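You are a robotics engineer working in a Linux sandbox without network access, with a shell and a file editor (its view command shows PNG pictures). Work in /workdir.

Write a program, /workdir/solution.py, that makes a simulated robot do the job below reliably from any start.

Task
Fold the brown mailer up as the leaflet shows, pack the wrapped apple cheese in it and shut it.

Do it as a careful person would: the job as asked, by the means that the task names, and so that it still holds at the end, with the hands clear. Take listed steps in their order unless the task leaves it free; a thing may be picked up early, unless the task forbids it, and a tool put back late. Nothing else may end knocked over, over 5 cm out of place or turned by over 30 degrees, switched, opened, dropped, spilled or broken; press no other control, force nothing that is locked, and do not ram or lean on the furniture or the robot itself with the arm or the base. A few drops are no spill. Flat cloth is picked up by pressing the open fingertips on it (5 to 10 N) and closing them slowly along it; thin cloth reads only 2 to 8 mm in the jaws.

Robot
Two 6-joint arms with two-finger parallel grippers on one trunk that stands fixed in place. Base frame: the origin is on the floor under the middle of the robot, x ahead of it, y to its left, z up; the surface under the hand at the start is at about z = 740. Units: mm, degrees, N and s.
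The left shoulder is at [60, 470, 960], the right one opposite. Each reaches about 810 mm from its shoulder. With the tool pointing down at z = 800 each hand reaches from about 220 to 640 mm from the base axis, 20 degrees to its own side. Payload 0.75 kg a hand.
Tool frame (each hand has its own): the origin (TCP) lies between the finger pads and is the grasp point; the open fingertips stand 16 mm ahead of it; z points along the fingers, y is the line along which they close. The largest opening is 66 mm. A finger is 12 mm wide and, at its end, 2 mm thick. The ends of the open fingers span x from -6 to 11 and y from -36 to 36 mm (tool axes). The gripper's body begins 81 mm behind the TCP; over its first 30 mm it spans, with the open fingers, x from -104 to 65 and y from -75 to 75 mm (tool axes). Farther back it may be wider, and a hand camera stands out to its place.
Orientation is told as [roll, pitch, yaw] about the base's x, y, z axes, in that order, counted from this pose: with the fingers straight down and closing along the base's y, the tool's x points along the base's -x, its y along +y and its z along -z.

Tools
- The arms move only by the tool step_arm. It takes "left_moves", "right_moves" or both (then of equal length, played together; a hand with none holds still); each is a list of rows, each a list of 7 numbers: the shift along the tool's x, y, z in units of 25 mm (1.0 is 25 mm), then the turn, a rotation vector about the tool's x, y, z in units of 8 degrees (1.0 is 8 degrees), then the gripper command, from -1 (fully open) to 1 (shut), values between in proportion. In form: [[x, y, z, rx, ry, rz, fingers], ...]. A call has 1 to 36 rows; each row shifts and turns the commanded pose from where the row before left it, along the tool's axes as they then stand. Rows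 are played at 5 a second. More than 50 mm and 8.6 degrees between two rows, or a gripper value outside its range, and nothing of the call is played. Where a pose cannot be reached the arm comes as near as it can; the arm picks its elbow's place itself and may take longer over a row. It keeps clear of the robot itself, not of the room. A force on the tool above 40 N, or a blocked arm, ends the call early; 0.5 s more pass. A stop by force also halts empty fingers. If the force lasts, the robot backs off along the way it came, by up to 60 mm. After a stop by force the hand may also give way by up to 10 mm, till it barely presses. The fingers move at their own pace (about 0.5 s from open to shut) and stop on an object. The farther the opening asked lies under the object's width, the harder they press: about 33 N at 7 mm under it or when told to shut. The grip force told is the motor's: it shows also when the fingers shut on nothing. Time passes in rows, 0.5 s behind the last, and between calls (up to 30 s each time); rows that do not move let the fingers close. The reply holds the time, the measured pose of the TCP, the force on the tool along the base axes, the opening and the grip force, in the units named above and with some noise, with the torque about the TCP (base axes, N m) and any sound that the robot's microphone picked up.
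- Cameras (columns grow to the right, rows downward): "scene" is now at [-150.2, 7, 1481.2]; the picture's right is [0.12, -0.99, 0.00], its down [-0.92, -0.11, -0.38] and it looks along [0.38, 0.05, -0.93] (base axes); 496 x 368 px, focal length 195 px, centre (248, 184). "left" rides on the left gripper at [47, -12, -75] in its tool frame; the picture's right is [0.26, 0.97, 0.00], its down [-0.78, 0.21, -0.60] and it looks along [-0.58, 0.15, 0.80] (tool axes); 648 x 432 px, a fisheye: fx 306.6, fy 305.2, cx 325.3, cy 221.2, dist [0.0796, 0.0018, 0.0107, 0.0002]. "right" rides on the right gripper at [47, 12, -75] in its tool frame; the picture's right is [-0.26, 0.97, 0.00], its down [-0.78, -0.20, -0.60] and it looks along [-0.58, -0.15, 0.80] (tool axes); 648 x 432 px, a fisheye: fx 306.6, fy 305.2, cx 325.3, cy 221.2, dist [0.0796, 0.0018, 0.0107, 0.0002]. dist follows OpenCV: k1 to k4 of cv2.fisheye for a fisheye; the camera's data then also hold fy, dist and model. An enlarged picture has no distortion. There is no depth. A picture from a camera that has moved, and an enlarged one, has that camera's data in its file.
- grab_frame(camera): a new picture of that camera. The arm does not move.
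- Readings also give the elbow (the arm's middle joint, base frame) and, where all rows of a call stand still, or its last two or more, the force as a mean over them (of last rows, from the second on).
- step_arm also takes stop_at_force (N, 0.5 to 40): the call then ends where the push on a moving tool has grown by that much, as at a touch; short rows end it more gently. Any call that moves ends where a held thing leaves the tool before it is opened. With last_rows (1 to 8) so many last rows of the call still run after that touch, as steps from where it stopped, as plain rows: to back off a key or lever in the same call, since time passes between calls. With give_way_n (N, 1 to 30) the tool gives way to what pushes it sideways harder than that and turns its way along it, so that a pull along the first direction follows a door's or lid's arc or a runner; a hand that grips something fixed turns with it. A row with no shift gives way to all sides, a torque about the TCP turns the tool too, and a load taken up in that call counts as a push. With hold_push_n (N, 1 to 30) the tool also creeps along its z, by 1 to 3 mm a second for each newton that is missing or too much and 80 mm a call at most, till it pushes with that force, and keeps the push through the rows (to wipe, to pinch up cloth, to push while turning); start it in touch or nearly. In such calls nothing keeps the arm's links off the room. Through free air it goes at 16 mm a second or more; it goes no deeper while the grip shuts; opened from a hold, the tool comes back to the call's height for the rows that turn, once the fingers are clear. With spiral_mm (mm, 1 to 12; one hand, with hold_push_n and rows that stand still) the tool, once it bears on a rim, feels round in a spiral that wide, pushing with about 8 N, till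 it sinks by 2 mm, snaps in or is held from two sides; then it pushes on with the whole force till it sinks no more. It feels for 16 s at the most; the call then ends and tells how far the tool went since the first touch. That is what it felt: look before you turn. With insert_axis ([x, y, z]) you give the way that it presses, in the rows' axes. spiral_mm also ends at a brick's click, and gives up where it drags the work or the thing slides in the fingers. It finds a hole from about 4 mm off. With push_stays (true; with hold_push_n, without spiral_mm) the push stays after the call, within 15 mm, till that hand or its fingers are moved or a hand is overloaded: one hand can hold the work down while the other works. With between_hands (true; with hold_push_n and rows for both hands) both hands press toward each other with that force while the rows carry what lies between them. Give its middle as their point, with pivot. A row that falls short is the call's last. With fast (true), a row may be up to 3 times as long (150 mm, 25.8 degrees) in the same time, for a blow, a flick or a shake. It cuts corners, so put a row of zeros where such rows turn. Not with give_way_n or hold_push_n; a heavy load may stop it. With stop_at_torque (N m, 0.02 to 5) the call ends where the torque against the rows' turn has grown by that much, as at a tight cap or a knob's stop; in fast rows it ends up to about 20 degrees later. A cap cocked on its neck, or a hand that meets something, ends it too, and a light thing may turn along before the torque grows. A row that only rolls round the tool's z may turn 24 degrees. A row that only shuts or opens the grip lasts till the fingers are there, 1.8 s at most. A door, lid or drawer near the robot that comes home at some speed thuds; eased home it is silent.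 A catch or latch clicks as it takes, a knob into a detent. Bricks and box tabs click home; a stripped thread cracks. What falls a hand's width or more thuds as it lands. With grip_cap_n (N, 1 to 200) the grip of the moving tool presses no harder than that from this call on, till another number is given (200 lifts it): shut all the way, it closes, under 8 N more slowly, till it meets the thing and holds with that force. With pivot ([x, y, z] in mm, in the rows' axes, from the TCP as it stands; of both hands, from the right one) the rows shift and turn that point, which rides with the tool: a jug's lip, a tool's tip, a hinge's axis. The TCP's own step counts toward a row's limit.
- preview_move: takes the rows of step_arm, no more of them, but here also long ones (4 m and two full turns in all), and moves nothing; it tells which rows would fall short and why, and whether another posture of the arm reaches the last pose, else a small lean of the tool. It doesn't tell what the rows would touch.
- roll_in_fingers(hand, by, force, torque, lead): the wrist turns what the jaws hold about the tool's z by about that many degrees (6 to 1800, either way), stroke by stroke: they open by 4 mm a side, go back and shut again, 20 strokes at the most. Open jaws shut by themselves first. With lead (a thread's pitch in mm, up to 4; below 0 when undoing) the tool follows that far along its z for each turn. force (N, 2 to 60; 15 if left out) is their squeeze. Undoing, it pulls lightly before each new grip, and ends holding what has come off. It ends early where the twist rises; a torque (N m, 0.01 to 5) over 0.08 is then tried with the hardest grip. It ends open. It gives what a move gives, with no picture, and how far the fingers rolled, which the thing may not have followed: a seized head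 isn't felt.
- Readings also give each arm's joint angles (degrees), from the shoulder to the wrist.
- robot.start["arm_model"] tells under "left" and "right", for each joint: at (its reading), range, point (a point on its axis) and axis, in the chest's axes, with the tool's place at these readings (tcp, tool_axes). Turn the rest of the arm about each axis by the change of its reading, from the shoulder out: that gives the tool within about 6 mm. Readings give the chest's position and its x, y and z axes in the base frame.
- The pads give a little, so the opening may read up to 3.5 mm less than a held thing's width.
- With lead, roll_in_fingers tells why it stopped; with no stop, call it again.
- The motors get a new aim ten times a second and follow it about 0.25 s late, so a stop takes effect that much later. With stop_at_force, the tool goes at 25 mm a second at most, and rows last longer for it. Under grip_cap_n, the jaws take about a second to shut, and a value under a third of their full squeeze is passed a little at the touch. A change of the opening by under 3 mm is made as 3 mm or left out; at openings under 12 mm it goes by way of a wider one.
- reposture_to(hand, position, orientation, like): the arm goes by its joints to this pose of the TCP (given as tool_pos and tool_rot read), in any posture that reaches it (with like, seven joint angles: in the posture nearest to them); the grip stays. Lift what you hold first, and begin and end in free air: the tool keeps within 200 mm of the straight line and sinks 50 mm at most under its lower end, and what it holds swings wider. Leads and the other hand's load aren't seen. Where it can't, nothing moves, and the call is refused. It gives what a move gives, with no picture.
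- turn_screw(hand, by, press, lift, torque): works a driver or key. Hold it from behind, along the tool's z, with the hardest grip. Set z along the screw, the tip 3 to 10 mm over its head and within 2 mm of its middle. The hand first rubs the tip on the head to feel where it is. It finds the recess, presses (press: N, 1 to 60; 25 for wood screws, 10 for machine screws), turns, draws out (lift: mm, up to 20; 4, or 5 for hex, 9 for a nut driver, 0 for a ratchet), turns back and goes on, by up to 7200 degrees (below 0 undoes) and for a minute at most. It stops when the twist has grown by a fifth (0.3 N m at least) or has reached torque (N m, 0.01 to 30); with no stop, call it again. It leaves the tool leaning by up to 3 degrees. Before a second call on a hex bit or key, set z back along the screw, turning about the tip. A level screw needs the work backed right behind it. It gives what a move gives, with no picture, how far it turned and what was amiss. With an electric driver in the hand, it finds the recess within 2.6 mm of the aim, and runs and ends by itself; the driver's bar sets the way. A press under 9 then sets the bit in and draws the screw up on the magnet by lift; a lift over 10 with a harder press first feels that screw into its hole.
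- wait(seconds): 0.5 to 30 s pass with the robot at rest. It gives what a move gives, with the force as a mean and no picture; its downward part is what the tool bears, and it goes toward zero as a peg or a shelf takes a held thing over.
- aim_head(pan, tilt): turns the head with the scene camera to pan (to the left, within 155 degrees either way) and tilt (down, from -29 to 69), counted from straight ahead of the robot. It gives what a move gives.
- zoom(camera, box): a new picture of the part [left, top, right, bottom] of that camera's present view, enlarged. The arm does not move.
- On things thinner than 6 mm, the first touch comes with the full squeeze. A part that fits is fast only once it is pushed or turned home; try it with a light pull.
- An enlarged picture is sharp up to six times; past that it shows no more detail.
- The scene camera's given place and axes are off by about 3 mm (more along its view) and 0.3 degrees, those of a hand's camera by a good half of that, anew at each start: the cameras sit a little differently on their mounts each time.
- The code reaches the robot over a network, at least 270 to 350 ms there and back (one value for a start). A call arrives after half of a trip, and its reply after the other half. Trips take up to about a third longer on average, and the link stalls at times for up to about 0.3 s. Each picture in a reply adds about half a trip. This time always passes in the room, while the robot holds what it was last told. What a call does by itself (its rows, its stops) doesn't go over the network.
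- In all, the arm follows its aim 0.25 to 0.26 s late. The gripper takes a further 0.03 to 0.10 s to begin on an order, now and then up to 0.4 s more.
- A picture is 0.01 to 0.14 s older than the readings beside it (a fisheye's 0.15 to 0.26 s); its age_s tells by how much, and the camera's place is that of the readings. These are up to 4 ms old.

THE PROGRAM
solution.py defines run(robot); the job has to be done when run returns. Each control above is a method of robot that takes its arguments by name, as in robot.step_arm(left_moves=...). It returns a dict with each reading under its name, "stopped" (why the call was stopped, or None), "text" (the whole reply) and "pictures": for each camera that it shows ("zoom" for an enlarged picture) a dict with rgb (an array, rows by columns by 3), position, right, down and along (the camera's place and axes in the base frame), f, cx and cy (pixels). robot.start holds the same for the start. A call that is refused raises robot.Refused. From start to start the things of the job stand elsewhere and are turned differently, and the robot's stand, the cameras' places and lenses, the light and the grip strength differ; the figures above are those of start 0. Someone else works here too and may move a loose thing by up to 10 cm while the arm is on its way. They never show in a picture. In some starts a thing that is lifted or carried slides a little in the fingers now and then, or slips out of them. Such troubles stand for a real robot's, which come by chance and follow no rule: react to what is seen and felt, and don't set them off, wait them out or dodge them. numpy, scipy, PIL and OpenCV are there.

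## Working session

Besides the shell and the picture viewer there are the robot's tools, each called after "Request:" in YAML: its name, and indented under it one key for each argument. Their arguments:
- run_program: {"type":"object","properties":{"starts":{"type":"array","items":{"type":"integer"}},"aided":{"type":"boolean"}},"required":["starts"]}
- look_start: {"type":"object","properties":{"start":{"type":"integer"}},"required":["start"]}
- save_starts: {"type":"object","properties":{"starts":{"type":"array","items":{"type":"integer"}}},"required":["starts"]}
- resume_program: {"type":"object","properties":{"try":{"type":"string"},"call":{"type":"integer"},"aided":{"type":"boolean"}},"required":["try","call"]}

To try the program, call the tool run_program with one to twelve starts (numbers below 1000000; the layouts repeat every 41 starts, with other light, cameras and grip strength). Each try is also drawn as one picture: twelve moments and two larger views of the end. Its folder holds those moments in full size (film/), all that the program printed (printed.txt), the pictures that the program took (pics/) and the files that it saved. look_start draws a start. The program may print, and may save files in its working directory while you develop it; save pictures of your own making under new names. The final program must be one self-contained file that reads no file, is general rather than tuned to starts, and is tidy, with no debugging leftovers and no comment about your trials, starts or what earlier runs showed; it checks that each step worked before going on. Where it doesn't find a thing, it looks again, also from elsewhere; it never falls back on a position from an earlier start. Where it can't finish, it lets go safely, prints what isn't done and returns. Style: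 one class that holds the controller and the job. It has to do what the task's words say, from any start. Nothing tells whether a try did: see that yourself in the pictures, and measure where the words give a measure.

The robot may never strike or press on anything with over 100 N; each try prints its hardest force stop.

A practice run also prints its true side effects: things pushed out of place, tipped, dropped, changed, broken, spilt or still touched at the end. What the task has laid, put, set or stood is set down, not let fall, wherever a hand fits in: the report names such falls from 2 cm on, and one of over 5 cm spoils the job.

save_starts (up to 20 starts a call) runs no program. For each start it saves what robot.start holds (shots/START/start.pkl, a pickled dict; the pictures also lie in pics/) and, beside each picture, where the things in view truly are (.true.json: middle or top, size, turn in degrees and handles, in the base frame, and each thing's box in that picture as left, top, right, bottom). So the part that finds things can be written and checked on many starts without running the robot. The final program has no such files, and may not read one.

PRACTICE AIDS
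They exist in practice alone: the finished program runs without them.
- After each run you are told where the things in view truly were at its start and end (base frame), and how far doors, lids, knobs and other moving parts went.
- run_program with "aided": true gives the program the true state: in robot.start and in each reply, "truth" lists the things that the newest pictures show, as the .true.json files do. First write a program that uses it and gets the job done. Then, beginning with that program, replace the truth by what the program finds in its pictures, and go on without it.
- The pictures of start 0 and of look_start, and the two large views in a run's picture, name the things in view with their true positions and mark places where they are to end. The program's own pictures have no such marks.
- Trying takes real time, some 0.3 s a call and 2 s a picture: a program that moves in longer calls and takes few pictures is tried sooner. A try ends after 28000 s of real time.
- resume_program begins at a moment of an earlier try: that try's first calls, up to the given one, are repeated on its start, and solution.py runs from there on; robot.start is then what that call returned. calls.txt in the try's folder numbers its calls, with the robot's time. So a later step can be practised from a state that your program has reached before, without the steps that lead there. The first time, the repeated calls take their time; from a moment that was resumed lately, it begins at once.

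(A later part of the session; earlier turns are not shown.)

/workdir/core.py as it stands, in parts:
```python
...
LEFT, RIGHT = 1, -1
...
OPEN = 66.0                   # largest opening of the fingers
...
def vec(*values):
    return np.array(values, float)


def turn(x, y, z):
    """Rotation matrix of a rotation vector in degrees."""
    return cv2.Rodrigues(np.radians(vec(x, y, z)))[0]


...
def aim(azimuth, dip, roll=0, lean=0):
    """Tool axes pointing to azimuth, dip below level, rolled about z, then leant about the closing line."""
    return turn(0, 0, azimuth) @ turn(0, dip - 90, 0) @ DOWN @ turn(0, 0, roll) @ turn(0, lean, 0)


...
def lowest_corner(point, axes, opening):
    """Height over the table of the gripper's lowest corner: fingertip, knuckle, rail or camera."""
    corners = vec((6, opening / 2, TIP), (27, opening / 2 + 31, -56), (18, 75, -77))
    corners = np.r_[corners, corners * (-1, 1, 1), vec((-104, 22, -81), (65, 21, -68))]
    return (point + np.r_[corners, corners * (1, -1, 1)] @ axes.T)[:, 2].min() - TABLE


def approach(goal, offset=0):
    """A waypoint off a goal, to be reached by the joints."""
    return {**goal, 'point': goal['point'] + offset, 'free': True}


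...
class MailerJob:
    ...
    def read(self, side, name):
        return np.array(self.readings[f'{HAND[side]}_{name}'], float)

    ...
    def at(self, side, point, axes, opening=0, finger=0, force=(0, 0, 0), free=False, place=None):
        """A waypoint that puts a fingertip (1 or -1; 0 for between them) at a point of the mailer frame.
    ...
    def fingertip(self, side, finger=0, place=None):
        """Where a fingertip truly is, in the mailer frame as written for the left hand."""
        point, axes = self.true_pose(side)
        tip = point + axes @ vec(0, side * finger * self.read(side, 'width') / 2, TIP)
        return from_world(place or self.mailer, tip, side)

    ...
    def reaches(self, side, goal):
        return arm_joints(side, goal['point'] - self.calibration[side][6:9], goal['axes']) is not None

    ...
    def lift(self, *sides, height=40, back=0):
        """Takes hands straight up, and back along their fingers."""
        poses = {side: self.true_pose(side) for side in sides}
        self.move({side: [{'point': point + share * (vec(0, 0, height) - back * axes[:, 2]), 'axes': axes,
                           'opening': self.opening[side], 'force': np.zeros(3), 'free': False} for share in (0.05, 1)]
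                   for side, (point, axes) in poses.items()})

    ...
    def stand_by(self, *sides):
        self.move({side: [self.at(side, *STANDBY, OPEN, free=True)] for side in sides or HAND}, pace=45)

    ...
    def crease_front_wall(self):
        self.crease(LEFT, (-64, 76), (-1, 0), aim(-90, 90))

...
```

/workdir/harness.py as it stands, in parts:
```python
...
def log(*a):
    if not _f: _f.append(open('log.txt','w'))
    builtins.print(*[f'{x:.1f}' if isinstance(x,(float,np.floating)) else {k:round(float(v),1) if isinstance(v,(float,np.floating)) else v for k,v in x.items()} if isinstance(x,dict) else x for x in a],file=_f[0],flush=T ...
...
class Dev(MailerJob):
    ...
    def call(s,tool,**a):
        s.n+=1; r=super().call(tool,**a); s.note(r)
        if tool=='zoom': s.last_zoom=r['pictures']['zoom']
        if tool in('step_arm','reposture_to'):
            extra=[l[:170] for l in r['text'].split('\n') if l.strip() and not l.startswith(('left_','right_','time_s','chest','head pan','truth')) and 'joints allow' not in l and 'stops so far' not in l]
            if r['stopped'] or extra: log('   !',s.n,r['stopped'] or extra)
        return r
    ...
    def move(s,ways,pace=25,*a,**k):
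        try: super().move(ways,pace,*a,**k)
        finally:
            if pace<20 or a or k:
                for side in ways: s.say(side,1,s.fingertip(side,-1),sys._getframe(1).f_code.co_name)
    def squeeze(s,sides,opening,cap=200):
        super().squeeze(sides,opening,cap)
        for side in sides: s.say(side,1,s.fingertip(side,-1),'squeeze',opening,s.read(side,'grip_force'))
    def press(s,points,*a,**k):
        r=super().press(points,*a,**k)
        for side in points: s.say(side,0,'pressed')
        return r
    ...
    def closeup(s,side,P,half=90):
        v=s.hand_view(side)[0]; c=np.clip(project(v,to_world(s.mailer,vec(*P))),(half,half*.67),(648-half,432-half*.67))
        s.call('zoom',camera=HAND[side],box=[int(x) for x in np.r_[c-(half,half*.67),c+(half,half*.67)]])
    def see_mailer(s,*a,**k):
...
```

```bash
cd /workdir && grep "^==" runs/078_start32/log.txt | head -12 | tr '\n' ';'; cat > solution.py <<'EOF'
import sys; sys.path.insert(0,'/workdir')
from harness import *
class X(Dev):
    def probe(s):
        s.call('zoom',camera='scene',box=[200,100,300,175]); b=s.truth['base']
        log('     front',s.truth['front wall']['now'],'base',b['centre'],b['tilt'],'grip',s.read(LEFT,'grip_force'))
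    def crease(self, side, heel, outward, upright):
        outward=vec(*outward,0); finger=-int(np.sign(upright[:,1]@outward)); press,grip=18,10
        tipped=lambda by:turn(*by*np.cross(outward,(0,0,1)))@upright
        def tip_over(*angles):
            width=self.read(side,'width')
            self.move({side:[{**self.at(side,heel,tipped(by),width,finger,(0,0,-press)),'opening':0} for by in angles]},pace=10)
        self.move({side:[self.at(side,(*heel,70),tipped(-1.9),OPEN,finger,free=True)]},pace=40)
        self.press({side:heel},{side:tipped(-1.9)},press,OPEN,finger); self.squeeze([side],0,grip); self.probe()
        heel=self.fingertip(side,finger)
        tip_over(-1.9,-1.9,-1.2,-0.7,0,1,3,7); self.probe()
        for a in range(11,46,4):
            tip_over(a); self.probe()
            if self.read(side,'width')<50: break
        raise SystemExit
@guard
def run(robot): X(robot,'078_start32').crease_front_wall()
EOF
```

```text
== get_ready: call 9 t 12.8 380.7 290.1 -30.1;== clear_cheese: call 30 t 50.6 380.8 290.2 -30.1;== place_blank: call 82 t 126.6 307.8 35.1 -2.2;== calibrate: call 112 t 167.4 307.5 34.9 -2.3;== crease_inner_wall: call 130 t 210.1 307.5 35.1 -2.3;== crease_inner_wall: call 148 t 253.0 306.8 35.6 -2.3;== crease_back_ear: call 163 t 292.7 306.4 36.1 -2.3;== raise_back_wall: call 185 t 350.6 306.9 38.0 -1.8;== shift_mailer: call 206 t 393.6 391.9 4.7 1.1;== crease_front_wall: call 222 t 435.6 382.1 8.4 1.6;== shift_mailer: call 239 t 469.4 403.0 -1.1 1.1;== crease_front_wall: call 279 t 718.9 406.4 19.4 0.6;
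```

Request:
resume_program:
  try: "078_start32"
  call: 206
  aided: true

```text
start 32: the program ran to its end; ended at 418 s after 13 calls; force stops 0; side effects: parcel box front is still touched; picture: runs/079_start32/film.png
truly, at the start (base frame, mm): brown mailer middle [378.0, 292.0, 741.0], turned -120.0 degrees; wrapped apple cheese middle [413.0, -126.0, 756.0], turned -91.0 degrees; brown mailer inside top [381.0, 290.0, 743.0], turned -120.0 degrees; brown mailer right inner wall middle [278.0, 120.0, 741.0], turned to 0.0 degrees (shut 90.0, open 0.0); brown mailer right wall top middle [295.0, 150.0, 741.0], turned to 0.0 degrees (shut 90.0, open 0.0); brown mailer right outer wall middle [313.0, 180.0, 741.0], turned to 0.0 degrees (shut 90.0, open 0.0); brown mailer right back ear middle [396.0, 141.0, 741.0], turned to 0.0 degrees (shut 90.0, open 0.0); brown mailer left front ear middle [360.0, 444.0, 741.0], turned to -0.0 degrees (shut 90.0, open 0.0); brown mailer left outer wall middle [443.0, 405.0, 741.0], turned to 0.0 degrees (shut 90.0, open 0.0); brown mailer left wall top middle [461.0, 435.0, 741.0], turned to 0.0 degrees (shut 90.0, open 0.0); brown mailer front wall middle [298.0, 339.0, 741.0], turned to 0.0 degrees (shut 90.0, open 0.0); brown mailer left inner wall middle [478.0, 465.0, 741.0], turned to 0.0 degrees (shut 90.0, open 0.0); brown mailer right front ear middle [237.0, 233.0, 741.0], turned to -0.0 degrees (shut 90.0, open 0.0); brown mailer right lid wing middle [483.0, 104.0, 741.0], turned to 0.0 degrees (shut 90.0, open 0.0); brown mailer left back ear middle [519.0, 352.0, 741.0], turned to 0.0 degrees (shut 90.0, open 0.0); brown mailer back wall middle [459.0, 246.0, 741.0], turned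 to -0.0 degrees (shut 90.0, open 0.0)
truly, at the end (base frame, mm): brown mailer middle [381.0, 8.0, 742.0], turned -89.0 degrees; wrapped apple cheese middle [594.0, -285.0, 756.0], turned -90.0 degrees; brown mailer inside top [385.0, 8.0, 743.0], turned -89.0 degrees; brown mailer left front ear middle [287.0, 128.0, 742.0], turned to 0.0 degrees (shut 90.0, open 0.0); brown mailer left outer wall middle [378.0, 138.0, 742.0], turned to 0.0 degrees (shut 90.0, open 0.0); brown mailer front wall middle [288.0, 6.0, 741.0], turned to 0.0 degrees (shut 90.0, open 0.0); brown mailer left wall top middle [377.0, 173.0, 742.0], turned to 0.1 degrees (shut 90.0, open 0.0); brown mailer left inner wall middle [377.0, 205.0, 752.0], turned to 18.7 degrees (shut 90.0, open 0.0); brown mailer right inner wall middle [385.0, -189.0, 752.0], turned to 19.2 degrees (shut 90.0, open 0.0); brown mailer left back ear middle [463.0, 132.0, 761.0], turned to 2.5 degrees (shut 90.0, open 0.0); brown mailer back wall middle [467.0, 10.0, 761.0], turned to 38.5 degrees (shut 90.0, open 0.0); brown mailer right wall top middle [384.0, -157.0, 742.0], turned to 0.5 degrees (shut 90.0, open 0.0); brown mailer right outer wall middle [384.0, -122.0, 742.0], turned to -0.0 degrees (shut 90.0, open 0.0); brown mailer right front ear middle [292.0, -116.0, 742.0], turned to 0.3 degrees (shut 90.0, open 0.0); brown mailer right back ear middle [468.0, -113.0, 760.0], turned to 0.0 degrees (shut 90.0, open 0.0); brown mailer right lid wing middle [542.0, -99.0, 818.0], turned to 0.0 degrees (shut 90.0, open 0.0)
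truly, parts that move: brown mailer right inner wall turns from 90 (shut) to 0 (open) degrees: 0 at the start, 0 to 47.1 on the way, 19.2 at the end; brown mailer right wall top turns from 90 (shut) to 0 (open) degrees: 0 at the start, -0.3 to 0.6 on the way, 0.5 at the end; brown mailer right outer wall turns from 90 (shut) to 0 (open) degrees: 0 at the start, -0.1 to 0.4 on the way, -0 at the end; brown mailer right back ear turns from 90 (shut) to 0 (open) degrees: 0 at the start, 0 to 0 on the way, 0 at the end; brown mailer left front ear turns from 90 (shut) to 0 (open) degrees: -0 at the start, -0 to -0 on the way, 0 at the end; brown mailer left outer wall turns from 90 (shut) to 0 (open) degrees: 0 at the start, 0 to 0.1 on the way, 0 at the end; brown mailer left wall top turns from 90 (shut) to 0 (open) degrees: 0 at the start, -0.4 to 0.2 on the way, 0.1 at the end; brown mailer front wall turns from 90 (shut) to 0 (open) degrees: 0 at the start, 0 to 0.2 on the way, 0 at the end
```

```bash
cd /workdir && sed -E 's/ +/ /g' runs/079*/log.txt | cut -c1-170
```

```text
resumed at call 206 393.6 393.6
212 l tip [-63.8 79.5 2.6] err [ 0.1 3.3 -0.2] F [-2.9 3.3 13.2] w 66.0 [-129.7 79.3 0.4] go
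213 l tip [-96.7 79.7 1.2] err [-0.1 0.2 -0.4] F [ 0.6 -3. 23.3] w 65.7 pressed
214 l tip [-65.1 80.1 2.4] err [ 3.5 0.7 -0.3] F [ 3.1 -3.8 20.4] w 56.1 [-121.1 80. 0. ] squeeze 0 8.1
 front 0.0 base [388.0, 6.0, 742.0] 0 grip 8.1
216 l tip [-66.2 80.8 2.3] err [ 4.9 0.7 -0.8] F [-0.2 1.6 17.4] w 43.9 [-109.7 80.7 7.7] tip_over
 front 0.0 base [387.0, 6.0, 742.0] 0 grip 0.1
218 l tip [-70.5 81.2 2.8] err [ 7.4 1.3 -2.1] F [ 0.5 2.6 16.9] w 17.5 [-87.7 81.2 6.1] tip_over
 front 0.0 base [382.0, 8.0, 742.0] 0 grip 0.4
```

```bash
cd /workdir && cat > solution.py <<'EOF'
import sys; sys.path.insert(0,'/workdir')
from harness import *
class X(Dev):
    def probe(s):
        s.closeup(RIGHT,(-95,76,2),75); b=s.truth['base']
        log('     front',s.truth['front wall']['now'],'base',b['centre'],b['tilt'],'grip',s.read(LEFT,'grip_force'))
    def crease(self, side, heel, outward, upright):
        outward=vec(*outward,0); finger=-int(np.sign(upright[:,1]@outward)); press,grip=18,10
        tipped=lambda by:turn(*by*np.cross(outward,(0,0,1)))@upright
        def tip_over(*angles):
            width=self.read(side,'width')
            self.move({side:[{**self.at(side,heel,tipped(by),width,finger,(0,0,-press)),'opening':0} for by in angles]},pace=10)
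        self.move({RIGHT:[self.at(RIGHT,(-95,110,90),aim(-90,30,-90),OPEN,free=True),self.at(RIGHT,(-95,0,16),aim(-90,22,-90,0)@turn(0,0,90),OPEN)]},pace=40) if 0 else None
        for ax in (aim(-90,20,0),aim(-90,25,0),aim(-90,30,0)):
            g=self.at(RIGHT,(-95,0,18),ax,OPEN)
            if self.reaches(RIGHT,g) and lowest_corner(g['point'],g['axes'],OPEN)>4: break
        self.move({RIGHT:[approach(g,vec(0,-60,70)),g]},pace=35)
        self.move({side:[self.at(side,(*heel,70),tipped(-1.9),OPEN,finger,free=True)]},pace=40)
        self.press({side:heel},{side:tipped(-1.9)},press,OPEN,finger); self.probe(); self.squeeze([side],0,grip); self.probe()
        heel=self.fingertip(side,finger)
        tip_over(-1.9,-1.9,-1.2,-0.7,0); self.probe()
        for a in (1,3,7):
            tip_over(a); self.probe()
            if self.read(side,'width')<50: break
        raise SystemExit
@guard
def run(robot): X(robot,'078_start32').crease_front_wall()
EOF
```

```text
(no output)
```

Request:
resume_program:
  try: "078_start32"
  call: 206
  aided: true

```text
start 32: the program ran to its end; ended at 422 s after 16 calls; force stops 0; side effects: parcel box front is still touched; picture: runs/080_start32/film.png
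truly, at the start (base frame, mm): brown mailer middle [378.0, 292.0, 741.0], turned -120.0 degrees; wrapped apple cheese middle [413.0, -126.0, 756.0], turned -91.0 degrees; brown mailer inside top [381.0, 290.0, 743.0], turned -120.0 degrees; brown mailer right inner wall middle [278.0, 120.0, 741.0], turned to 0.0 degrees (shut 90.0, open 0.0); brown mailer right wall top middle [295.0, 150.0, 741.0], turned to 0.0 degrees (shut 90.0, open 0.0); brown mailer right outer wall middle [313.0, 180.0, 741.0], turned to 0.0 degrees (shut 90.0, open 0.0); brown mailer right back ear middle [396.0, 141.0, 741.0], turned to 0.0 degrees (shut 90.0, open 0.0); brown mailer left front ear middle [360.0, 444.0, 741.0], turned to -0.0 degrees (shut 90.0, open 0.0); brown mailer left outer wall middle [443.0, 405.0, 741.0], turned to 0.0 degrees (shut 90.0, open 0.0); brown mailer left wall top middle [461.0, 435.0, 741.0], turned to 0.0 degrees (shut 90.0, open 0.0); brown mailer front wall middle [298.0, 339.0, 741.0], turned to 0.0 degrees (shut 90.0, open 0.0); brown mailer left inner wall middle [478.0, 465.0, 741.0], turned to 0.0 degrees (shut 90.0, open 0.0); brown mailer right front ear middle [237.0, 233.0, 741.0], turned to -0.0 degrees (shut 90.0, open 0.0); brown mailer right lid wing middle [483.0, 104.0, 741.0], turned to 0.0 degrees (shut 90.0, open 0.0); brown mailer left back ear middle [519.0, 352.0, 741.0], turned to 0.0 degrees (shut 90.0, open 0.0); brown mailer back wall middle [459.0, 246.0, 741.0], turned to -0.0 degrees (shut 90.0, open 0.0)
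truly, at the end (base frame, mm): brown mailer middle [385.0, 7.0, 742.0], turned -89.0 degrees; wrapped apple cheese middle [594.0, -285.0, 756.0], turned -90.0 degrees; brown mailer inside top [389.0, 7.0, 743.0], turned -89.0 degrees; brown mailer front wall middle [292.0, 5.0, 741.0], turned to 0.0 degrees (shut 90.0, open 0.0); brown mailer left front ear middle [291.0, 128.0, 742.0], turned to 0.0 degrees (shut 90.0, open 0.0); brown mailer left outer wall middle [382.0, 137.0, 742.0], turned to 0.0 degrees (shut 90.0, open 0.0); brown mailer right front ear middle [295.0, -117.0, 742.0], turned to 0.3 degrees (shut 90.0, open 0.0); brown mailer left wall top middle [382.0, 172.0, 742.0], turned to 0.1 degrees (shut 90.0, open 0.0); brown mailer left inner wall middle [381.0, 204.0, 752.0], turned to 18.7 degrees (shut 90.0, open 0.0); brown mailer right outer wall middle [387.0, -123.0, 742.0], turned to 0.0 degrees (shut 90.0, open 0.0); brown mailer left back ear middle [467.0, 131.0, 761.0], turned to 2.5 degrees (shut 90.0, open 0.0); brown mailer back wall middle [471.0, 8.0, 761.0], turned to 38.6 degrees (shut 90.0, open 0.0); brown mailer right wall top middle [388.0, -158.0, 742.0], turned to 0.5 degrees (shut 90.0, open 0.0); brown mailer right inner wall middle [388.0, -191.0, 752.0], turned to 19.2 degrees (shut 90.0, open 0.0); brown mailer right back ear middle [472.0, -114.0, 760.0], turned to 0.0 degrees (shut 90.0, open 0.0); brown mailer left lid wing middle [541.0, 120.0, 818.0], turned to 0.1 degrees (shut 90.0, open 0.0)
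truly, parts that move: brown mailer right inner wall turns from 90 (shut) to 0 (open) degrees: 0 at the start, 0 to 19.2 on the way, 19.2 at the end; brown mailer right wall top turns from 90 (shut) to 0 (open) degrees: 0 at the start, 0 to 0.5 on the way, 0.5 at the end; brown mailer right outer wall turns from 90 (shut) to 0 (open) degrees: 0 at the start, 0 to 0 on the way, 0 at the end; brown mailer right back ear turns from 90 (shut) to 0 (open) degrees: 0 at the start, 0 to 0 on the way, 0 at the end; brown mailer left front ear turns from 90 (shut) to 0 (open) degrees: -0 at the start, -0 to -0 on the way, 0 at the end; brown mailer left outer wall turns from 90 (shut) to 0 (open) degrees: 0 at the start, 0 to 0 on the way, 0 at the end; brown mailer left wall top turns from 90 (shut) to 0 (open) degrees: 0 at the start, 0 to 0.1 on the way, 0.1 at the end; brown mailer front wall turns from 90 (shut) to 0 (open) degrees: 0 at the start, 0 to 2 on the way, 0 at the end
```

```bash
cd /workdir && sed -E 's/ +/ /g' runs/080*/log.txt | cut -c1-170; cat sheet.py | head -20; ls runs/080*/pics | grep png
```

```text
resumed at call 206 393.6 393.6
210 l tip [-66. 78.1 2.6] err [-1.9 2.1 -0.2] F [-1.5 2. 15. ] w 65.7 [-131.6 78.3 0.4] go
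211 l tip [-99. 78. 1.6] err [-0.2 -0.2 0.1] F [ 2.1 -1.4 19.1] w 66.0 pressed
 front 0.0 base [389.0, 6.0, 742.0] 0 grip 0.5
214 l tip [-67.4 78.9 2.8] err [4.5 0.9 0.1] F [ 3.3 -2.9 20.1] w 53.8 [-121.1 79. 0.4] squeeze 0 8.2
 front 0.0 base [388.0, 6.0, 742.0] 0 grip 8.2
217 l tip [-68. 78.7 2.9] err [-0.7 -0.2 -0. ] F [-4. 5.8 20.1] w 53.8 [-121.8 79. 2.8] tip_over
 front 2.0 base [388.0, 6.0, 742.0] 0 grip 8.1
220 l tip [-68.5 78.8 2.9] err [ 6.1 -0. -0.1] F [ 0.6 1.5 20.2] w 39.3 [-107.8 78.7 3.5] tip_over
 front -0.0 base [385.0, 7.0, 741.0] 0 grip 0.7
import sys,glob,os
from PIL import Image,ImageDraw
# usage: sheet.py run pattern cols [scale] [first:last]
run=sorted(glob.glob(f'runs/{sys.argv[1]}*'))[-1] if sys.argv[1]!='-' else sorted(glob.glob('runs/*'),key=os.path.getmtime)[-1]
f=sorted(set(sum([glob.glob(f'{run}/pics/*{p}*.png') for p in sys.argv[2].split(',')],[])))
cols=int(sys.argv[3]);sc=float(sys.argv[4]) if len(sys.argv)>4 else 1
if len(sys.argv)>5: f=eval(f'f[{sys.argv[5]}]')
w,h=int(496*sc),int(368*sc)
W=Image.new('RGB',(w*cols,h*((len(f)+cols-1)//cols)))
for i,x in enumerate(f):
    m=Image.open(x).convert('RGB');k=min(w/m.width,h/m.height);m=m.resize((int(m.width*k),int(m.height*k)),Image.LANCZOS)
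    ImageDraw.Draw(m).text((2,2),os.path.basename(x)[:-4],fill=(255,255,0));W.paste(m,((i%cols)*w,(i//cols)*h))
W.save('pics/a.png');print(run,len(f))
251_right.png
252_zoom.png
255_right.png
256_zoom.png
258_right.png
259_zoom.png
261_right.png
262_zoom.png
```

```bash
cd /workdir && python3 sheet.py 080 zoom 2 1.3
```

```text
runs/080_start32 4
```

View /workdir/pics/a.png

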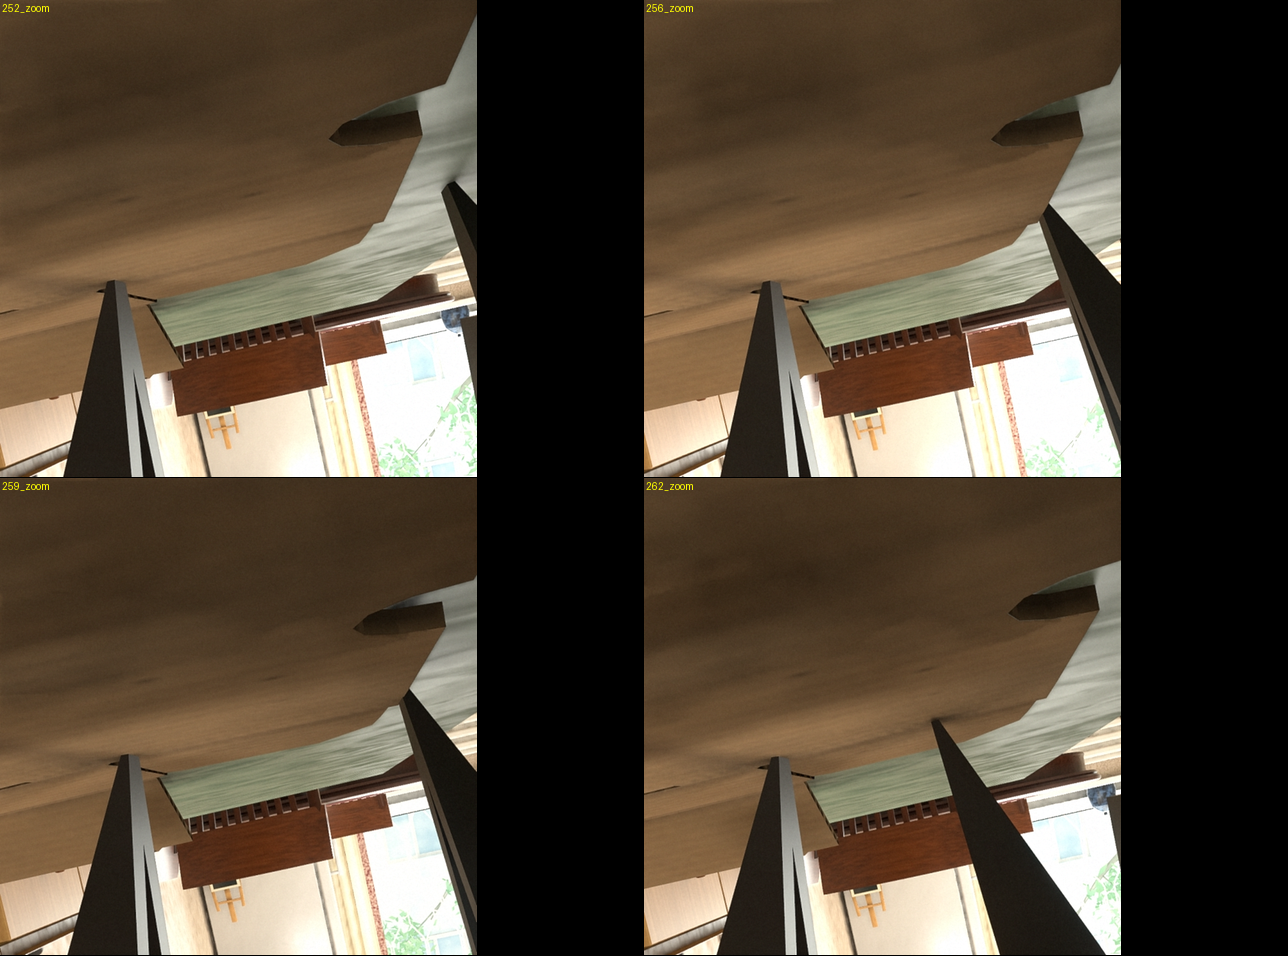

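```bash
cd /workdir && cat > solution.py <<'EOF'
import sys; sys.path.insert(0,'/workdir')
from harness import *
class X(Dev):
    def say(s,*a): pass
    def crease(self, side, heel, outward, upright):
        outward=vec(*outward,0); finger=-int(np.sign(upright[:,1]@outward)); press,grip=18,10
        tipped=lambda by:turn(*by*np.cross(outward,(0,0,1)))@upright
        self.move({side:[self.at(side,(*heel,70),tipped(-1.9),OPEN,finger,free=True)]},pace=40)
        p=self.press({side:heel},{side:tipped(-1.9)},press,OPEN,finger)[side]
        for by in (-1.9,0,2,4,2,0,-1,-2,-3,-4,-5,-6,-8,-6,-5,-4,-3,-2,-1,0,2):
            q=p+vec(0,0,max(0,-by-2.4)*1.15)
            self.move({side:[self.at(side,q,tipped(by),OPEN,finger,(0,0,-press))]},pace=10)
            h,o=self.fingertip(side,finger),self.fingertip(side,-finger)
            log(by,'heel',h,'outer',o,'tilt',np.degrees((o[2]-h[2])/66),'F',self.read(side,'contact_force'),'T',self.read(side,'wrist_torque')*10)
        self.lift(side,height=70); self.stand_by(side)
@guard
def run(robot): X(robot,'078_start32').crease_front_wall()
EOF
```

```text
(no output)
```

Request:
resume_program:
  try: "078_start32"
  call: 206

```text
start 32: the program ran to its end; ended at 434 s after 30 calls; force stops 0; side effects: none; picture: runs/081_start32/film.png
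truly, at the start (base frame, mm): brown mailer middle [378.0, 292.0, 741.0], turned -120.0 degrees; wrapped apple cheese middle [413.0, -126.0, 756.0], turned -91.0 degrees; brown mailer inside top [381.0, 290.0, 743.0], turned -120.0 degrees; brown mailer right inner wall middle [278.0, 120.0, 741.0], turned to 0.0 degrees (shut 90.0, open 0.0); brown mailer right wall top middle [295.0, 150.0, 741.0], turned to 0.0 degrees (shut 90.0, open 0.0); brown mailer right outer wall middle [313.0, 180.0, 741.0], turned to 0.0 degrees (shut 90.0, open 0.0); brown mailer right back ear middle [396.0, 141.0, 741.0], turned to 0.0 degrees (shut 90.0, open 0.0); brown mailer left front ear middle [360.0, 444.0, 741.0], turned to -0.0 degrees (shut 90.0, open 0.0); brown mailer left outer wall middle [443.0, 405.0, 741.0], turned to 0.0 degrees (shut 90.0, open 0.0); brown mailer left wall top middle [461.0, 435.0, 741.0], turned to 0.0 degrees (shut 90.0, open 0.0); brown mailer front wall middle [298.0, 339.0, 741.0], turned to 0.0 degrees (shut 90.0, open 0.0); brown mailer left inner wall middle [478.0, 465.0, 741.0], turned to 0.0 degrees (shut 90.0, open 0.0); brown mailer right front ear middle [237.0, 233.0, 741.0], turned to -0.0 degrees (shut 90.0, open 0.0); brown mailer right lid wing middle [483.0, 104.0, 741.0], turned to 0.0 degrees (shut 90.0, open 0.0); brown mailer left back ear middle [519.0, 352.0, 741.0], turned to 0.0 degrees (shut 90.0, open 0.0); brown mailer back wall middle [459.0, 246.0, 741.0], turned to -0.0 degrees (shut 90.0, open 0.0)
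truly, at the end (base frame, mm): brown mailer middle [389.0, 6.0, 742.0], turned -89.0 degrees; wrapped apple cheese middle [594.0, -285.0, 756.0], turned -90.0 degrees; brown mailer inside top [393.0, 6.0, 743.0], turned -89.0 degrees; brown mailer left inner wall middle [386.0, 204.0, 752.0], turned to 18.7 degrees (shut 90.0, open 0.0); brown mailer right inner wall middle [392.0, -191.0, 752.0], turned to 19.2 degrees (shut 90.0, open 0.0); brown mailer left wall top middle [387.0, 171.0, 742.0], turned to 0.1 degrees (shut 90.0, open 0.0); brown mailer right wall top middle [391.0, -159.0, 742.0], turned to 0.5 degrees (shut 90.0, open 0.0); brown mailer left outer wall middle [387.0, 136.0, 742.0], turned to 0.0 degrees (shut 90.0, open 0.0); brown mailer right outer wall middle [391.0, -124.0, 742.0], turned to 0.0 degrees (shut 90.0, open 0.0); brown mailer left back ear middle [471.0, 130.0, 761.0], turned to 2.5 degrees (shut 90.0, open 0.0); brown mailer right back ear middle [476.0, -115.0, 760.0], turned to 0.0 degrees (shut 90.0, open 0.0); brown mailer left front ear middle [296.0, 127.0, 742.0], turned to 0.0 degrees (shut 90.0, open 0.0); brown mailer right front ear middle [299.0, -118.0, 742.0], turned to 0.3 degrees (shut 90.0, open 0.0); brown mailer right lid wing middle [549.0, -102.0, 819.0], turned to 0.0 degrees (shut 90.0, open 0.0); brown mailer left lid wing middle [546.0, 119.0, 819.0], turned to 0.1 degrees (shut 90.0, open 0.0); brown mailer back wall middle [475.0, 7.0, 761.0], turned to 38.8 degrees (shut 90.0, open 0.0)
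truly, parts that move: brown mailer right inner wall turns from 90 (shut) to 0 (open) degrees: 0 at the start, 0 to 19.2 on the way, 19.2 at the end; brown mailer right wall top turns from 90 (shut) to 0 (open) degrees: 0 at the start, 0 to 0.5 on the way, 0.5 at the end; brown mailer right outer wall turns from 90 (shut) to 0 (open) degrees: 0 at the start, 0 to 0 on the way, 0 at the end; brown mailer right back ear turns from 90 (shut) to 0 (open) degrees: 0 at the start, 0 to 0 on the way, 0 at the end; brown mailer left front ear turns from 90 (shut) to 0 (open) degrees: -0 at the start, -0 to -0 on the way, 0 at the end; brown mailer left outer wall turns from 90 (shut) to 0 (open) degrees: 0 at the start, 0 to 0 on the way, 0 at the end; brown mailer left wall top turns from 90 (shut) to 0 (open) degrees: 0 at the start, 0 to 0.1 on the way, 0.1 at the end; brown mailer front wall turns from 90 (shut) to 0 (open) degrees: 0 at the start, 0 to 0.2 on the way, 0 at the end
```

```bash
cd /workdir && sed -E 's/ +/ /g' runs/081*/log.txt | cut -c1-170
```

```text
resumed at call 206 393.6 393.6
-1.9 heel [-63.4 80.8 2.9] outer [-129.4 80.6 0.3] tilt -2.2 F [-1.3 0. 21.4] T [-0.7 -7.9 0.7]
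0 heel [-63.5 81. 2.6] outer [-129.5 81.2 2.4] tilt -0.2 F [-3.9 4.7 18.5] T [ 0.2 -6.9 1.2]
2 heel [-63.2 80.7 3. ] outer [-128.9 80.9 5.2] tilt 1.9 F [-3.7 4.4 19.7] T [ 0.5 -7. 0.8]
4 heel [-63.8 81.4 2.1] outer [-128.9 81.5 7. ] tilt 4.3 F [-4.2 6.3 21.5] T [ 0.4 -7.4 0.4]
2 heel [-63.9 81. 2.6] outer [-129.8 81.1 4.9] tilt 2.0 F [ 4.8 -6.4 10.7] T [ 0.8 -3.5 -0.2]
0 heel [-63.8 80.4 2.9] outer [-129.8 80.5 2.9] tilt -0.0 F [ 5.4 -6.2 10.8] T [ 0.8 -3.5 0.1]
-1 heel [-63.9 81.4 2.1] outer [-129.9 81.6 0.8] tilt -1.2 F [ 4.6 -7.2 11. ] T [ 1. -3.1 0.2]
-2 heel [-63.6 81. 2.6] outer [-129.6 81.3 0.4] tilt -1.9 F [ 3.3 -5.5 11.9] T [ 1.2 -3.5 -1.3]
-3 heel [-64.1 81.8 2.9] outer [-129.7 81.2 -0.2] tilt -2.7 F [ 4.2 -5.6 11.7] T [ 0.8 5.7 -0.5]
-4 heel [-63.8 81.7 3.4] outer [-129.4 81.2 -0.5] tilt -3.4 F [ 4.5 -6.2 12.3] T [0.4 5.7 0.8]
-5 heel [-64.3 81.8 4.9] outer [-129.7 81.3 -0.4] tilt -4.6 F [ 4. -6.6 13. ] T [0.3 5.7 1. ]
-6 heel [-64.6 81.6 6.1] outer [-129.6 81.3 -0.2] tilt -5.5 F [ 5.1 -7.6 10.9] T [1.1 5.3 1.5]
-8 heel [-64.8 81.4 8.4] outer [-129.6 80.6 -0. ] tilt -7.3 F [ 4.7 -7.9 11.4] T [0.8 4.8 1.2]
-6 heel [-64.5 81.2 5.6] outer [-129.9 80.8 -0.6] tilt -5.4 F [-3.6 5.2 21.5] T [-0.3 7.2 0.5]
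-5 heel [-64. 81.2 5.1] outer [-129.5 80.7 -0. ] tilt -4.4 F [-3.7 5.3 21. ] T [-0.3 6.7 0.7]
-4 heel [-64. 81.5 4. ] outer [-129.6 81. -0.1] tilt -3.6 F [-2.5 4.6 20.3] T [-0.6 6.4 0.1]
-3 heel [-64.3 81.3 2.7] outer [-129.9 80.8 -0.2] tilt -2.5 F [-2.9 5.3 21.7] T [-1.2 4.8 1. ]
-2 heel [-64.2 81. 2.3] outer [-129.8 80.7 -0. ] tilt -2.0 F [-4.4 6. 22. ] T [ 0.8 -7.5 2.1]
-1 heel [-63.8 81.9 2.4] outer [-129.5 81.6 1.2] tilt -1.0 F [-5.1 5.5 21.8] T [ 0.4 -7.8 2.9]
0 heel [-63.9 81.5 2.8] outer [-129.6 81.4 3. ] tilt 0.1 F [-4.7 5.6 21.5] T [ 0.5 -7.4 2. ]
2 heel [-63.6 81.2 3. ] outer [-128.9 81. 5.2] tilt 1.9 F [-5.8 7.4 25.5] T [ 0.9 -8.8 2.9]
```

```bash
cd /workdir && cat > solution.py <<'EOF'
import sys; sys.path.insert(0,'/workdir')
from harness import *
class X(Dev):
    def say(s,*a): pass
    def probe(s):
        s.call('zoom',camera='scene',box=[200,100,300,175]); b=s.truth['base']
        return f"{s.truth['front wall']['now']:.0f}/w{s.read(LEFT,'width'):.0f}/g{s.read(LEFT,'grip_force'):.0f}/x{b['centre'][0]:.0f}"
    def trial(self,x,push,grip,grip2,press=18):
        side=LEFT; heel=(x,76); outward=vec(-1,0,0); upright=aim(-90,90); finger=-int(np.sign(upright[:,1]@outward))
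        tipped=lambda by:turn(*by*np.cross(outward,(0,0,1)))@upright
        def tip_over(*angles,**k):
            width=self.read(side,'width')
            self.move({side:[{**self.at(side,heel,tipped(by),width,finger,vec(0,0,-press)-push*outward),'opening':46} for by in angles]},pace=10,**k)
        self.move({side:[self.at(side,(*heel,70),tipped(-1.9),OPEN,finger,free=True)]},pace=40)
        self.press({side:heel},{side:tipped(-1.9)},press,OPEN,finger); self.squeeze([side],46,grip); out=[self.probe()]
        heel=self.fingertip(side,finger)
        tip_over(-1.9,-1.9,-1.2,-0.7,0,1,3,7); out.append(self.probe())
        for a in (12,17,21):
            if self.read(side,'width')<48: break
            tip_over(a,grip_cap_n=grip2); out.append(self.probe())
        tip_over(5); self.squeeze([side],OPEN); self.lift(side,height=70); self.stand_by(side); self.see_mailer(['front'])
        log('TRIAL',x,'push',push,'grip',grip,grip2,'press',press,heel,*out)
@guard
def run(robot):
    d=X(robot,'078_start32')
    for t in ((-67,0,10,10),(-67,4,10,10),(-67,0,14,14),(-67,4,14,14),(-67,4,14,18),(-67,6,10,16),(-67,0,10,10),(-67,4,12,16)): d.trial(*t)
EOF
```

```text
(no output)
```

Request:
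resume_program:
  try: "078_start32"
  call: 206
  aided: true

```text
start 32: the program ran to its end; ended at 477 s after 39 calls; force stops 1, the hardest at 40 N; side effects: none; picture: runs/082_start32/film.png
truly, at the start (base frame, mm): brown mailer middle [378.0, 292.0, 741.0], turned -120.0 degrees; wrapped apple cheese middle [413.0, -126.0, 756.0], turned -91.0 degrees; brown mailer inside top [381.0, 290.0, 743.0], turned -120.0 degrees; brown mailer right inner wall middle [278.0, 120.0, 741.0], turned to 0.0 degrees (shut 90.0, open 0.0); brown mailer right wall top middle [295.0, 150.0, 741.0], turned to 0.0 degrees (shut 90.0, open 0.0); brown mailer right outer wall middle [313.0, 180.0, 741.0], turned to 0.0 degrees (shut 90.0, open 0.0); brown mailer right back ear middle [396.0, 141.0, 741.0], turned to 0.0 degrees (shut 90.0, open 0.0); brown mailer left front ear middle [360.0, 444.0, 741.0], turned to -0.0 degrees (shut 90.0, open 0.0); brown mailer left outer wall middle [443.0, 405.0, 741.0], turned to 0.0 degrees (shut 90.0, open 0.0); brown mailer left wall top middle [461.0, 435.0, 741.0], turned to 0.0 degrees (shut 90.0, open 0.0); brown mailer front wall middle [298.0, 339.0, 741.0], turned to 0.0 degrees (shut 90.0, open 0.0); brown mailer left inner wall middle [478.0, 465.0, 741.0], turned to 0.0 degrees (shut 90.0, open 0.0); brown mailer right front ear middle [237.0, 233.0, 741.0], turned to -0.0 degrees (shut 90.0, open 0.0); brown mailer right lid wing middle [483.0, 104.0, 741.0], turned to 0.0 degrees (shut 90.0, open 0.0); brown mailer left back ear middle [519.0, 352.0, 741.0], turned to 0.0 degrees (shut 90.0, open 0.0); brown mailer back wall middle [459.0, 246.0, 741.0], turned to -0.0 degrees (shut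 90.0, open 0.0)
truly, at the end (base frame, mm): brown mailer middle [393.0, 6.0, 741.0], turned -91.0 degrees; wrapped apple cheese middle [594.0, -285.0, 756.0], turned -90.0 degrees; brown mailer inside top [397.0, 6.0, 743.0], turned -91.0 degrees; brown mailer left front ear middle [304.0, 131.0, 742.0], turned to 0.7 degrees (shut 90.0, open 0.0); brown mailer front wall middle [300.0, 8.0, 742.0], turned to 0.0 degrees (shut 90.0, open 0.0); brown mailer left outer wall middle [396.0, 136.0, 742.0], turned to 0.2 degrees (shut 90.0, open 0.0); brown mailer left wall top middle [396.0, 171.0, 742.0], turned to 0.1 degrees (shut 90.0, open 0.0); brown mailer left inner wall middle [397.0, 204.0, 752.0], turned to 18.7 degrees (shut 90.0, open 0.0); brown mailer right inner wall middle [389.0, -191.0, 752.0], turned to 19.2 degrees (shut 90.0, open 0.0); brown mailer right wall top middle [390.0, -158.0, 742.0], turned to 0.5 degrees (shut 90.0, open 0.0); brown mailer left back ear middle [480.0, 127.0, 761.0], turned to 2.4 degrees (shut 90.0, open 0.0); brown mailer back wall middle [479.0, 5.0, 761.0], turned to 38.5 degrees (shut 90.0, open 0.0); brown mailer right outer wall middle [390.0, -124.0, 742.0], turned to 0.0 degrees (shut 90.0, open 0.0); brown mailer right front ear middle [299.0, -114.0, 742.0], turned to 0.3 degrees (shut 90.0, open 0.0); brown mailer right back ear middle [476.0, -118.0, 760.0], turned to 0.0 degrees (shut 90.0, open 0.0); brown mailer right lid wing middle [549.0, -107.0, 818.0], turned to 0.0 degrees (shut 90.0, open 0.0)
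truly, parts that move: brown mailer right inner wall turns from 90 (shut) to 0 (open) degrees: 0 at the start, 0 to 19.2 on the way, 19.2 at the end; brown mailer right wall top turns from 90 (shut) to 0 (open) degrees: 0 at the start, 0 to 0.5 on the way, 0.5 at the end; brown mailer right outer wall turns from 90 (shut) to 0 (open) degrees: 0 at the start, 0 to 0 on the way, 0 at the end; brown mailer right back ear turns from 90 (shut) to 0 (open) degrees: 0 at the start, 0 to 0 on the way, 0 at the end; brown mailer left front ear turns from 90 (shut) to 0 (open) degrees: -0 at the start, -0 to 0.7 on the way, 0.7 at the end; brown mailer left outer wall turns from 90 (shut) to 0 (open) degrees: 0 at the start, 0 to 0.2 on the way, 0.2 at the end; brown mailer left wall top turns from 90 (shut) to 0 (open) degrees: 0 at the start, 0 to 0.1 on the way, 0.1 at the end; brown mailer front wall turns from 90 (shut) to 0 (open) degrees: 0 at the start, 0 to 0.2 on the way, 0 at the end
```

```bash
cd /workdir && sed -E 's/ +/ /g' runs/082*/log.txt | grep -v " ang " | cut -c1-170
```

```text
resumed at call 206 393.6 393.6
TRIAL -67 push 0 grip 10 10 press 18 [-65.9 75.8 2.3] 0/w54/g8/x389 0/w45/g0/x388
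TRIAL -67 push 4 grip 10 10 press 18 [-69.8 76.9 2.5] 0/w51/g9/x389 0/w46/g0/x389
 ! 245 stopped in row 7 (left hand): the force on the tool passed its limit at 40 N (the readings are from after the stop); the commanded pose is now the measured one
 ~~~~~~~~^^^^^^^^^^^^^^^^^^^^^^^^^^^^^
 File "solution.py", line 13, in tip_over
 self.move({side:[{**self.at(side,heel,tipped(by),width,finger,vec(0,0,-press)-push*outward),'opening':46} for by in angles]},pace=10,**k)
 ~~~~~~~~~^^^^^^^^^^^^^^^^^^^^^^^^^^^^^^^^^^^^^^^^^^^^^^^^^^^^^^^^^^^^^^^^^^^^^^^^^^^^^^^^^^^^^^^^^^^^^^^^^^^^^^^^^^^^^^^^^^^^^^^^^^^^^^^^
 File "/workdir/harness.py", line 49, in move
 try: super().move(ways,pace,*a,**k)
 ~~~~~~~~~~~~^^^^^^^^^^^^^^^^^^
 File "/workdir/core.py", line 713, in move
 self.play(plans, rest, **options)
 ~~~~~~~~~^^^^^^^^^^^^^^^^^^^^^^^^
 File "/workdir/core.py", line 736, in play
 raise Stopped(reply['stopped'] or 'a pose was out of reach')
core.Stopped: stopped in row 7 (left hand): the force on the tool passed its limit at 40 N (the readings are from after the stop); the commanded pose is now the measured 
```

```bash
cd /workdir && ls && wc -l core.py && cat solution.py && cat dev_solution.py
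```

```text
__pycache__
ag.py
ag2.pkl
ag2.py
ag3.py
an.py
box.txt
chk.py
col.py
core.py
core_before_look.py
core_v1.py
core_v2.py
core_v3.py
cs.py
dev.py
dev_solution.py
dr.py
dry.py
e.sh
final_v1.py
fitk.py
fr.py
geo.py
geo2.py
harness.py
he.pkl
he.py
he2.py
he3.py
l.sh
lk.py
pics
reach.py
runs
s1.py
s2.py
s3.py
sd.py
sheet.py
shots
solution.py
start0
survey.py
t.py
t1.py
t2.py
t3.py
t4.py
t5.py
t6.py
t7.py
t8.py
top.py
v.sh
vis.py
w.sh
1664 core.py
import sys; sys.path.insert(0,'/workdir')
from harness import *
class X(Dev):
    def say(s,*a): pass
    def probe(s):
        s.call('zoom',camera='scene',box=[200,100,300,175]); b=s.truth['base']
        return f"{s.truth['front wall']['now']:.0f}/w{s.read(LEFT,'width'):.0f}/g{s.read(LEFT,'grip_force'):.0f}/x{b['centre'][0]:.0f}"
    def trial(self,x,push,grip,grip2,press=18):
        side=LEFT; heel=(x,76); outward=vec(-1,0,0); upright=aim(-90,90); finger=-int(np.sign(upright[:,1]@outward))
        tipped=lambda by:turn(*by*np.cross(outward,(0,0,1)))@upright
        def tip_over(*angles,**k):
            width=self.read(side,'width')
            self.move({side:[{**self.at(side,heel,tipped(by),width,finger,vec(0,0,-press)-push*outward),'opening':46} for by in angles]},pace=10,**k)
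        self.move({side:[self.at(side,(*heel,70),tipped(-1.9),OPEN,finger,free=True)]},pace=40)
        self.press({side:heel},{side:tipped(-1.9)},press,OPEN,finger); self.squeeze([side],46,grip); out=[self.probe()]
        heel=self.fingertip(side,finger)
        tip_over(-1.9,-1.9,-1.2,-0.7,0,1,3,7); out.append(self.probe())
        for a in (12,17,21):
            if self.read(side,'width')<48: break
            tip_over(a,grip_cap_n=grip2); out.append(self.probe())
        tip_over(5); self.squeeze([side],OPEN); self.lift(side,height=70); self.stand_by(side); self.see_mailer(['front'])
        log('TRIAL',x,'push',push,'grip',grip,grip2,'press',press,heel,*out)
@guard
def run(robot):
    d=X(robot,'078_start32')
    for t in ((-67,0,10,10),(-67,4,10,10),(-67,0,14,14),(-67,4,14,14),(-67,4,14,18),(-67,6,10,16),(-67,0,10,10),(-67,4,12,16)): d.trial(*t)
import sys; sys.path.insert(0,'/workdir')
from harness import *
@guard
def run(robot): Dev(robot).run()
```

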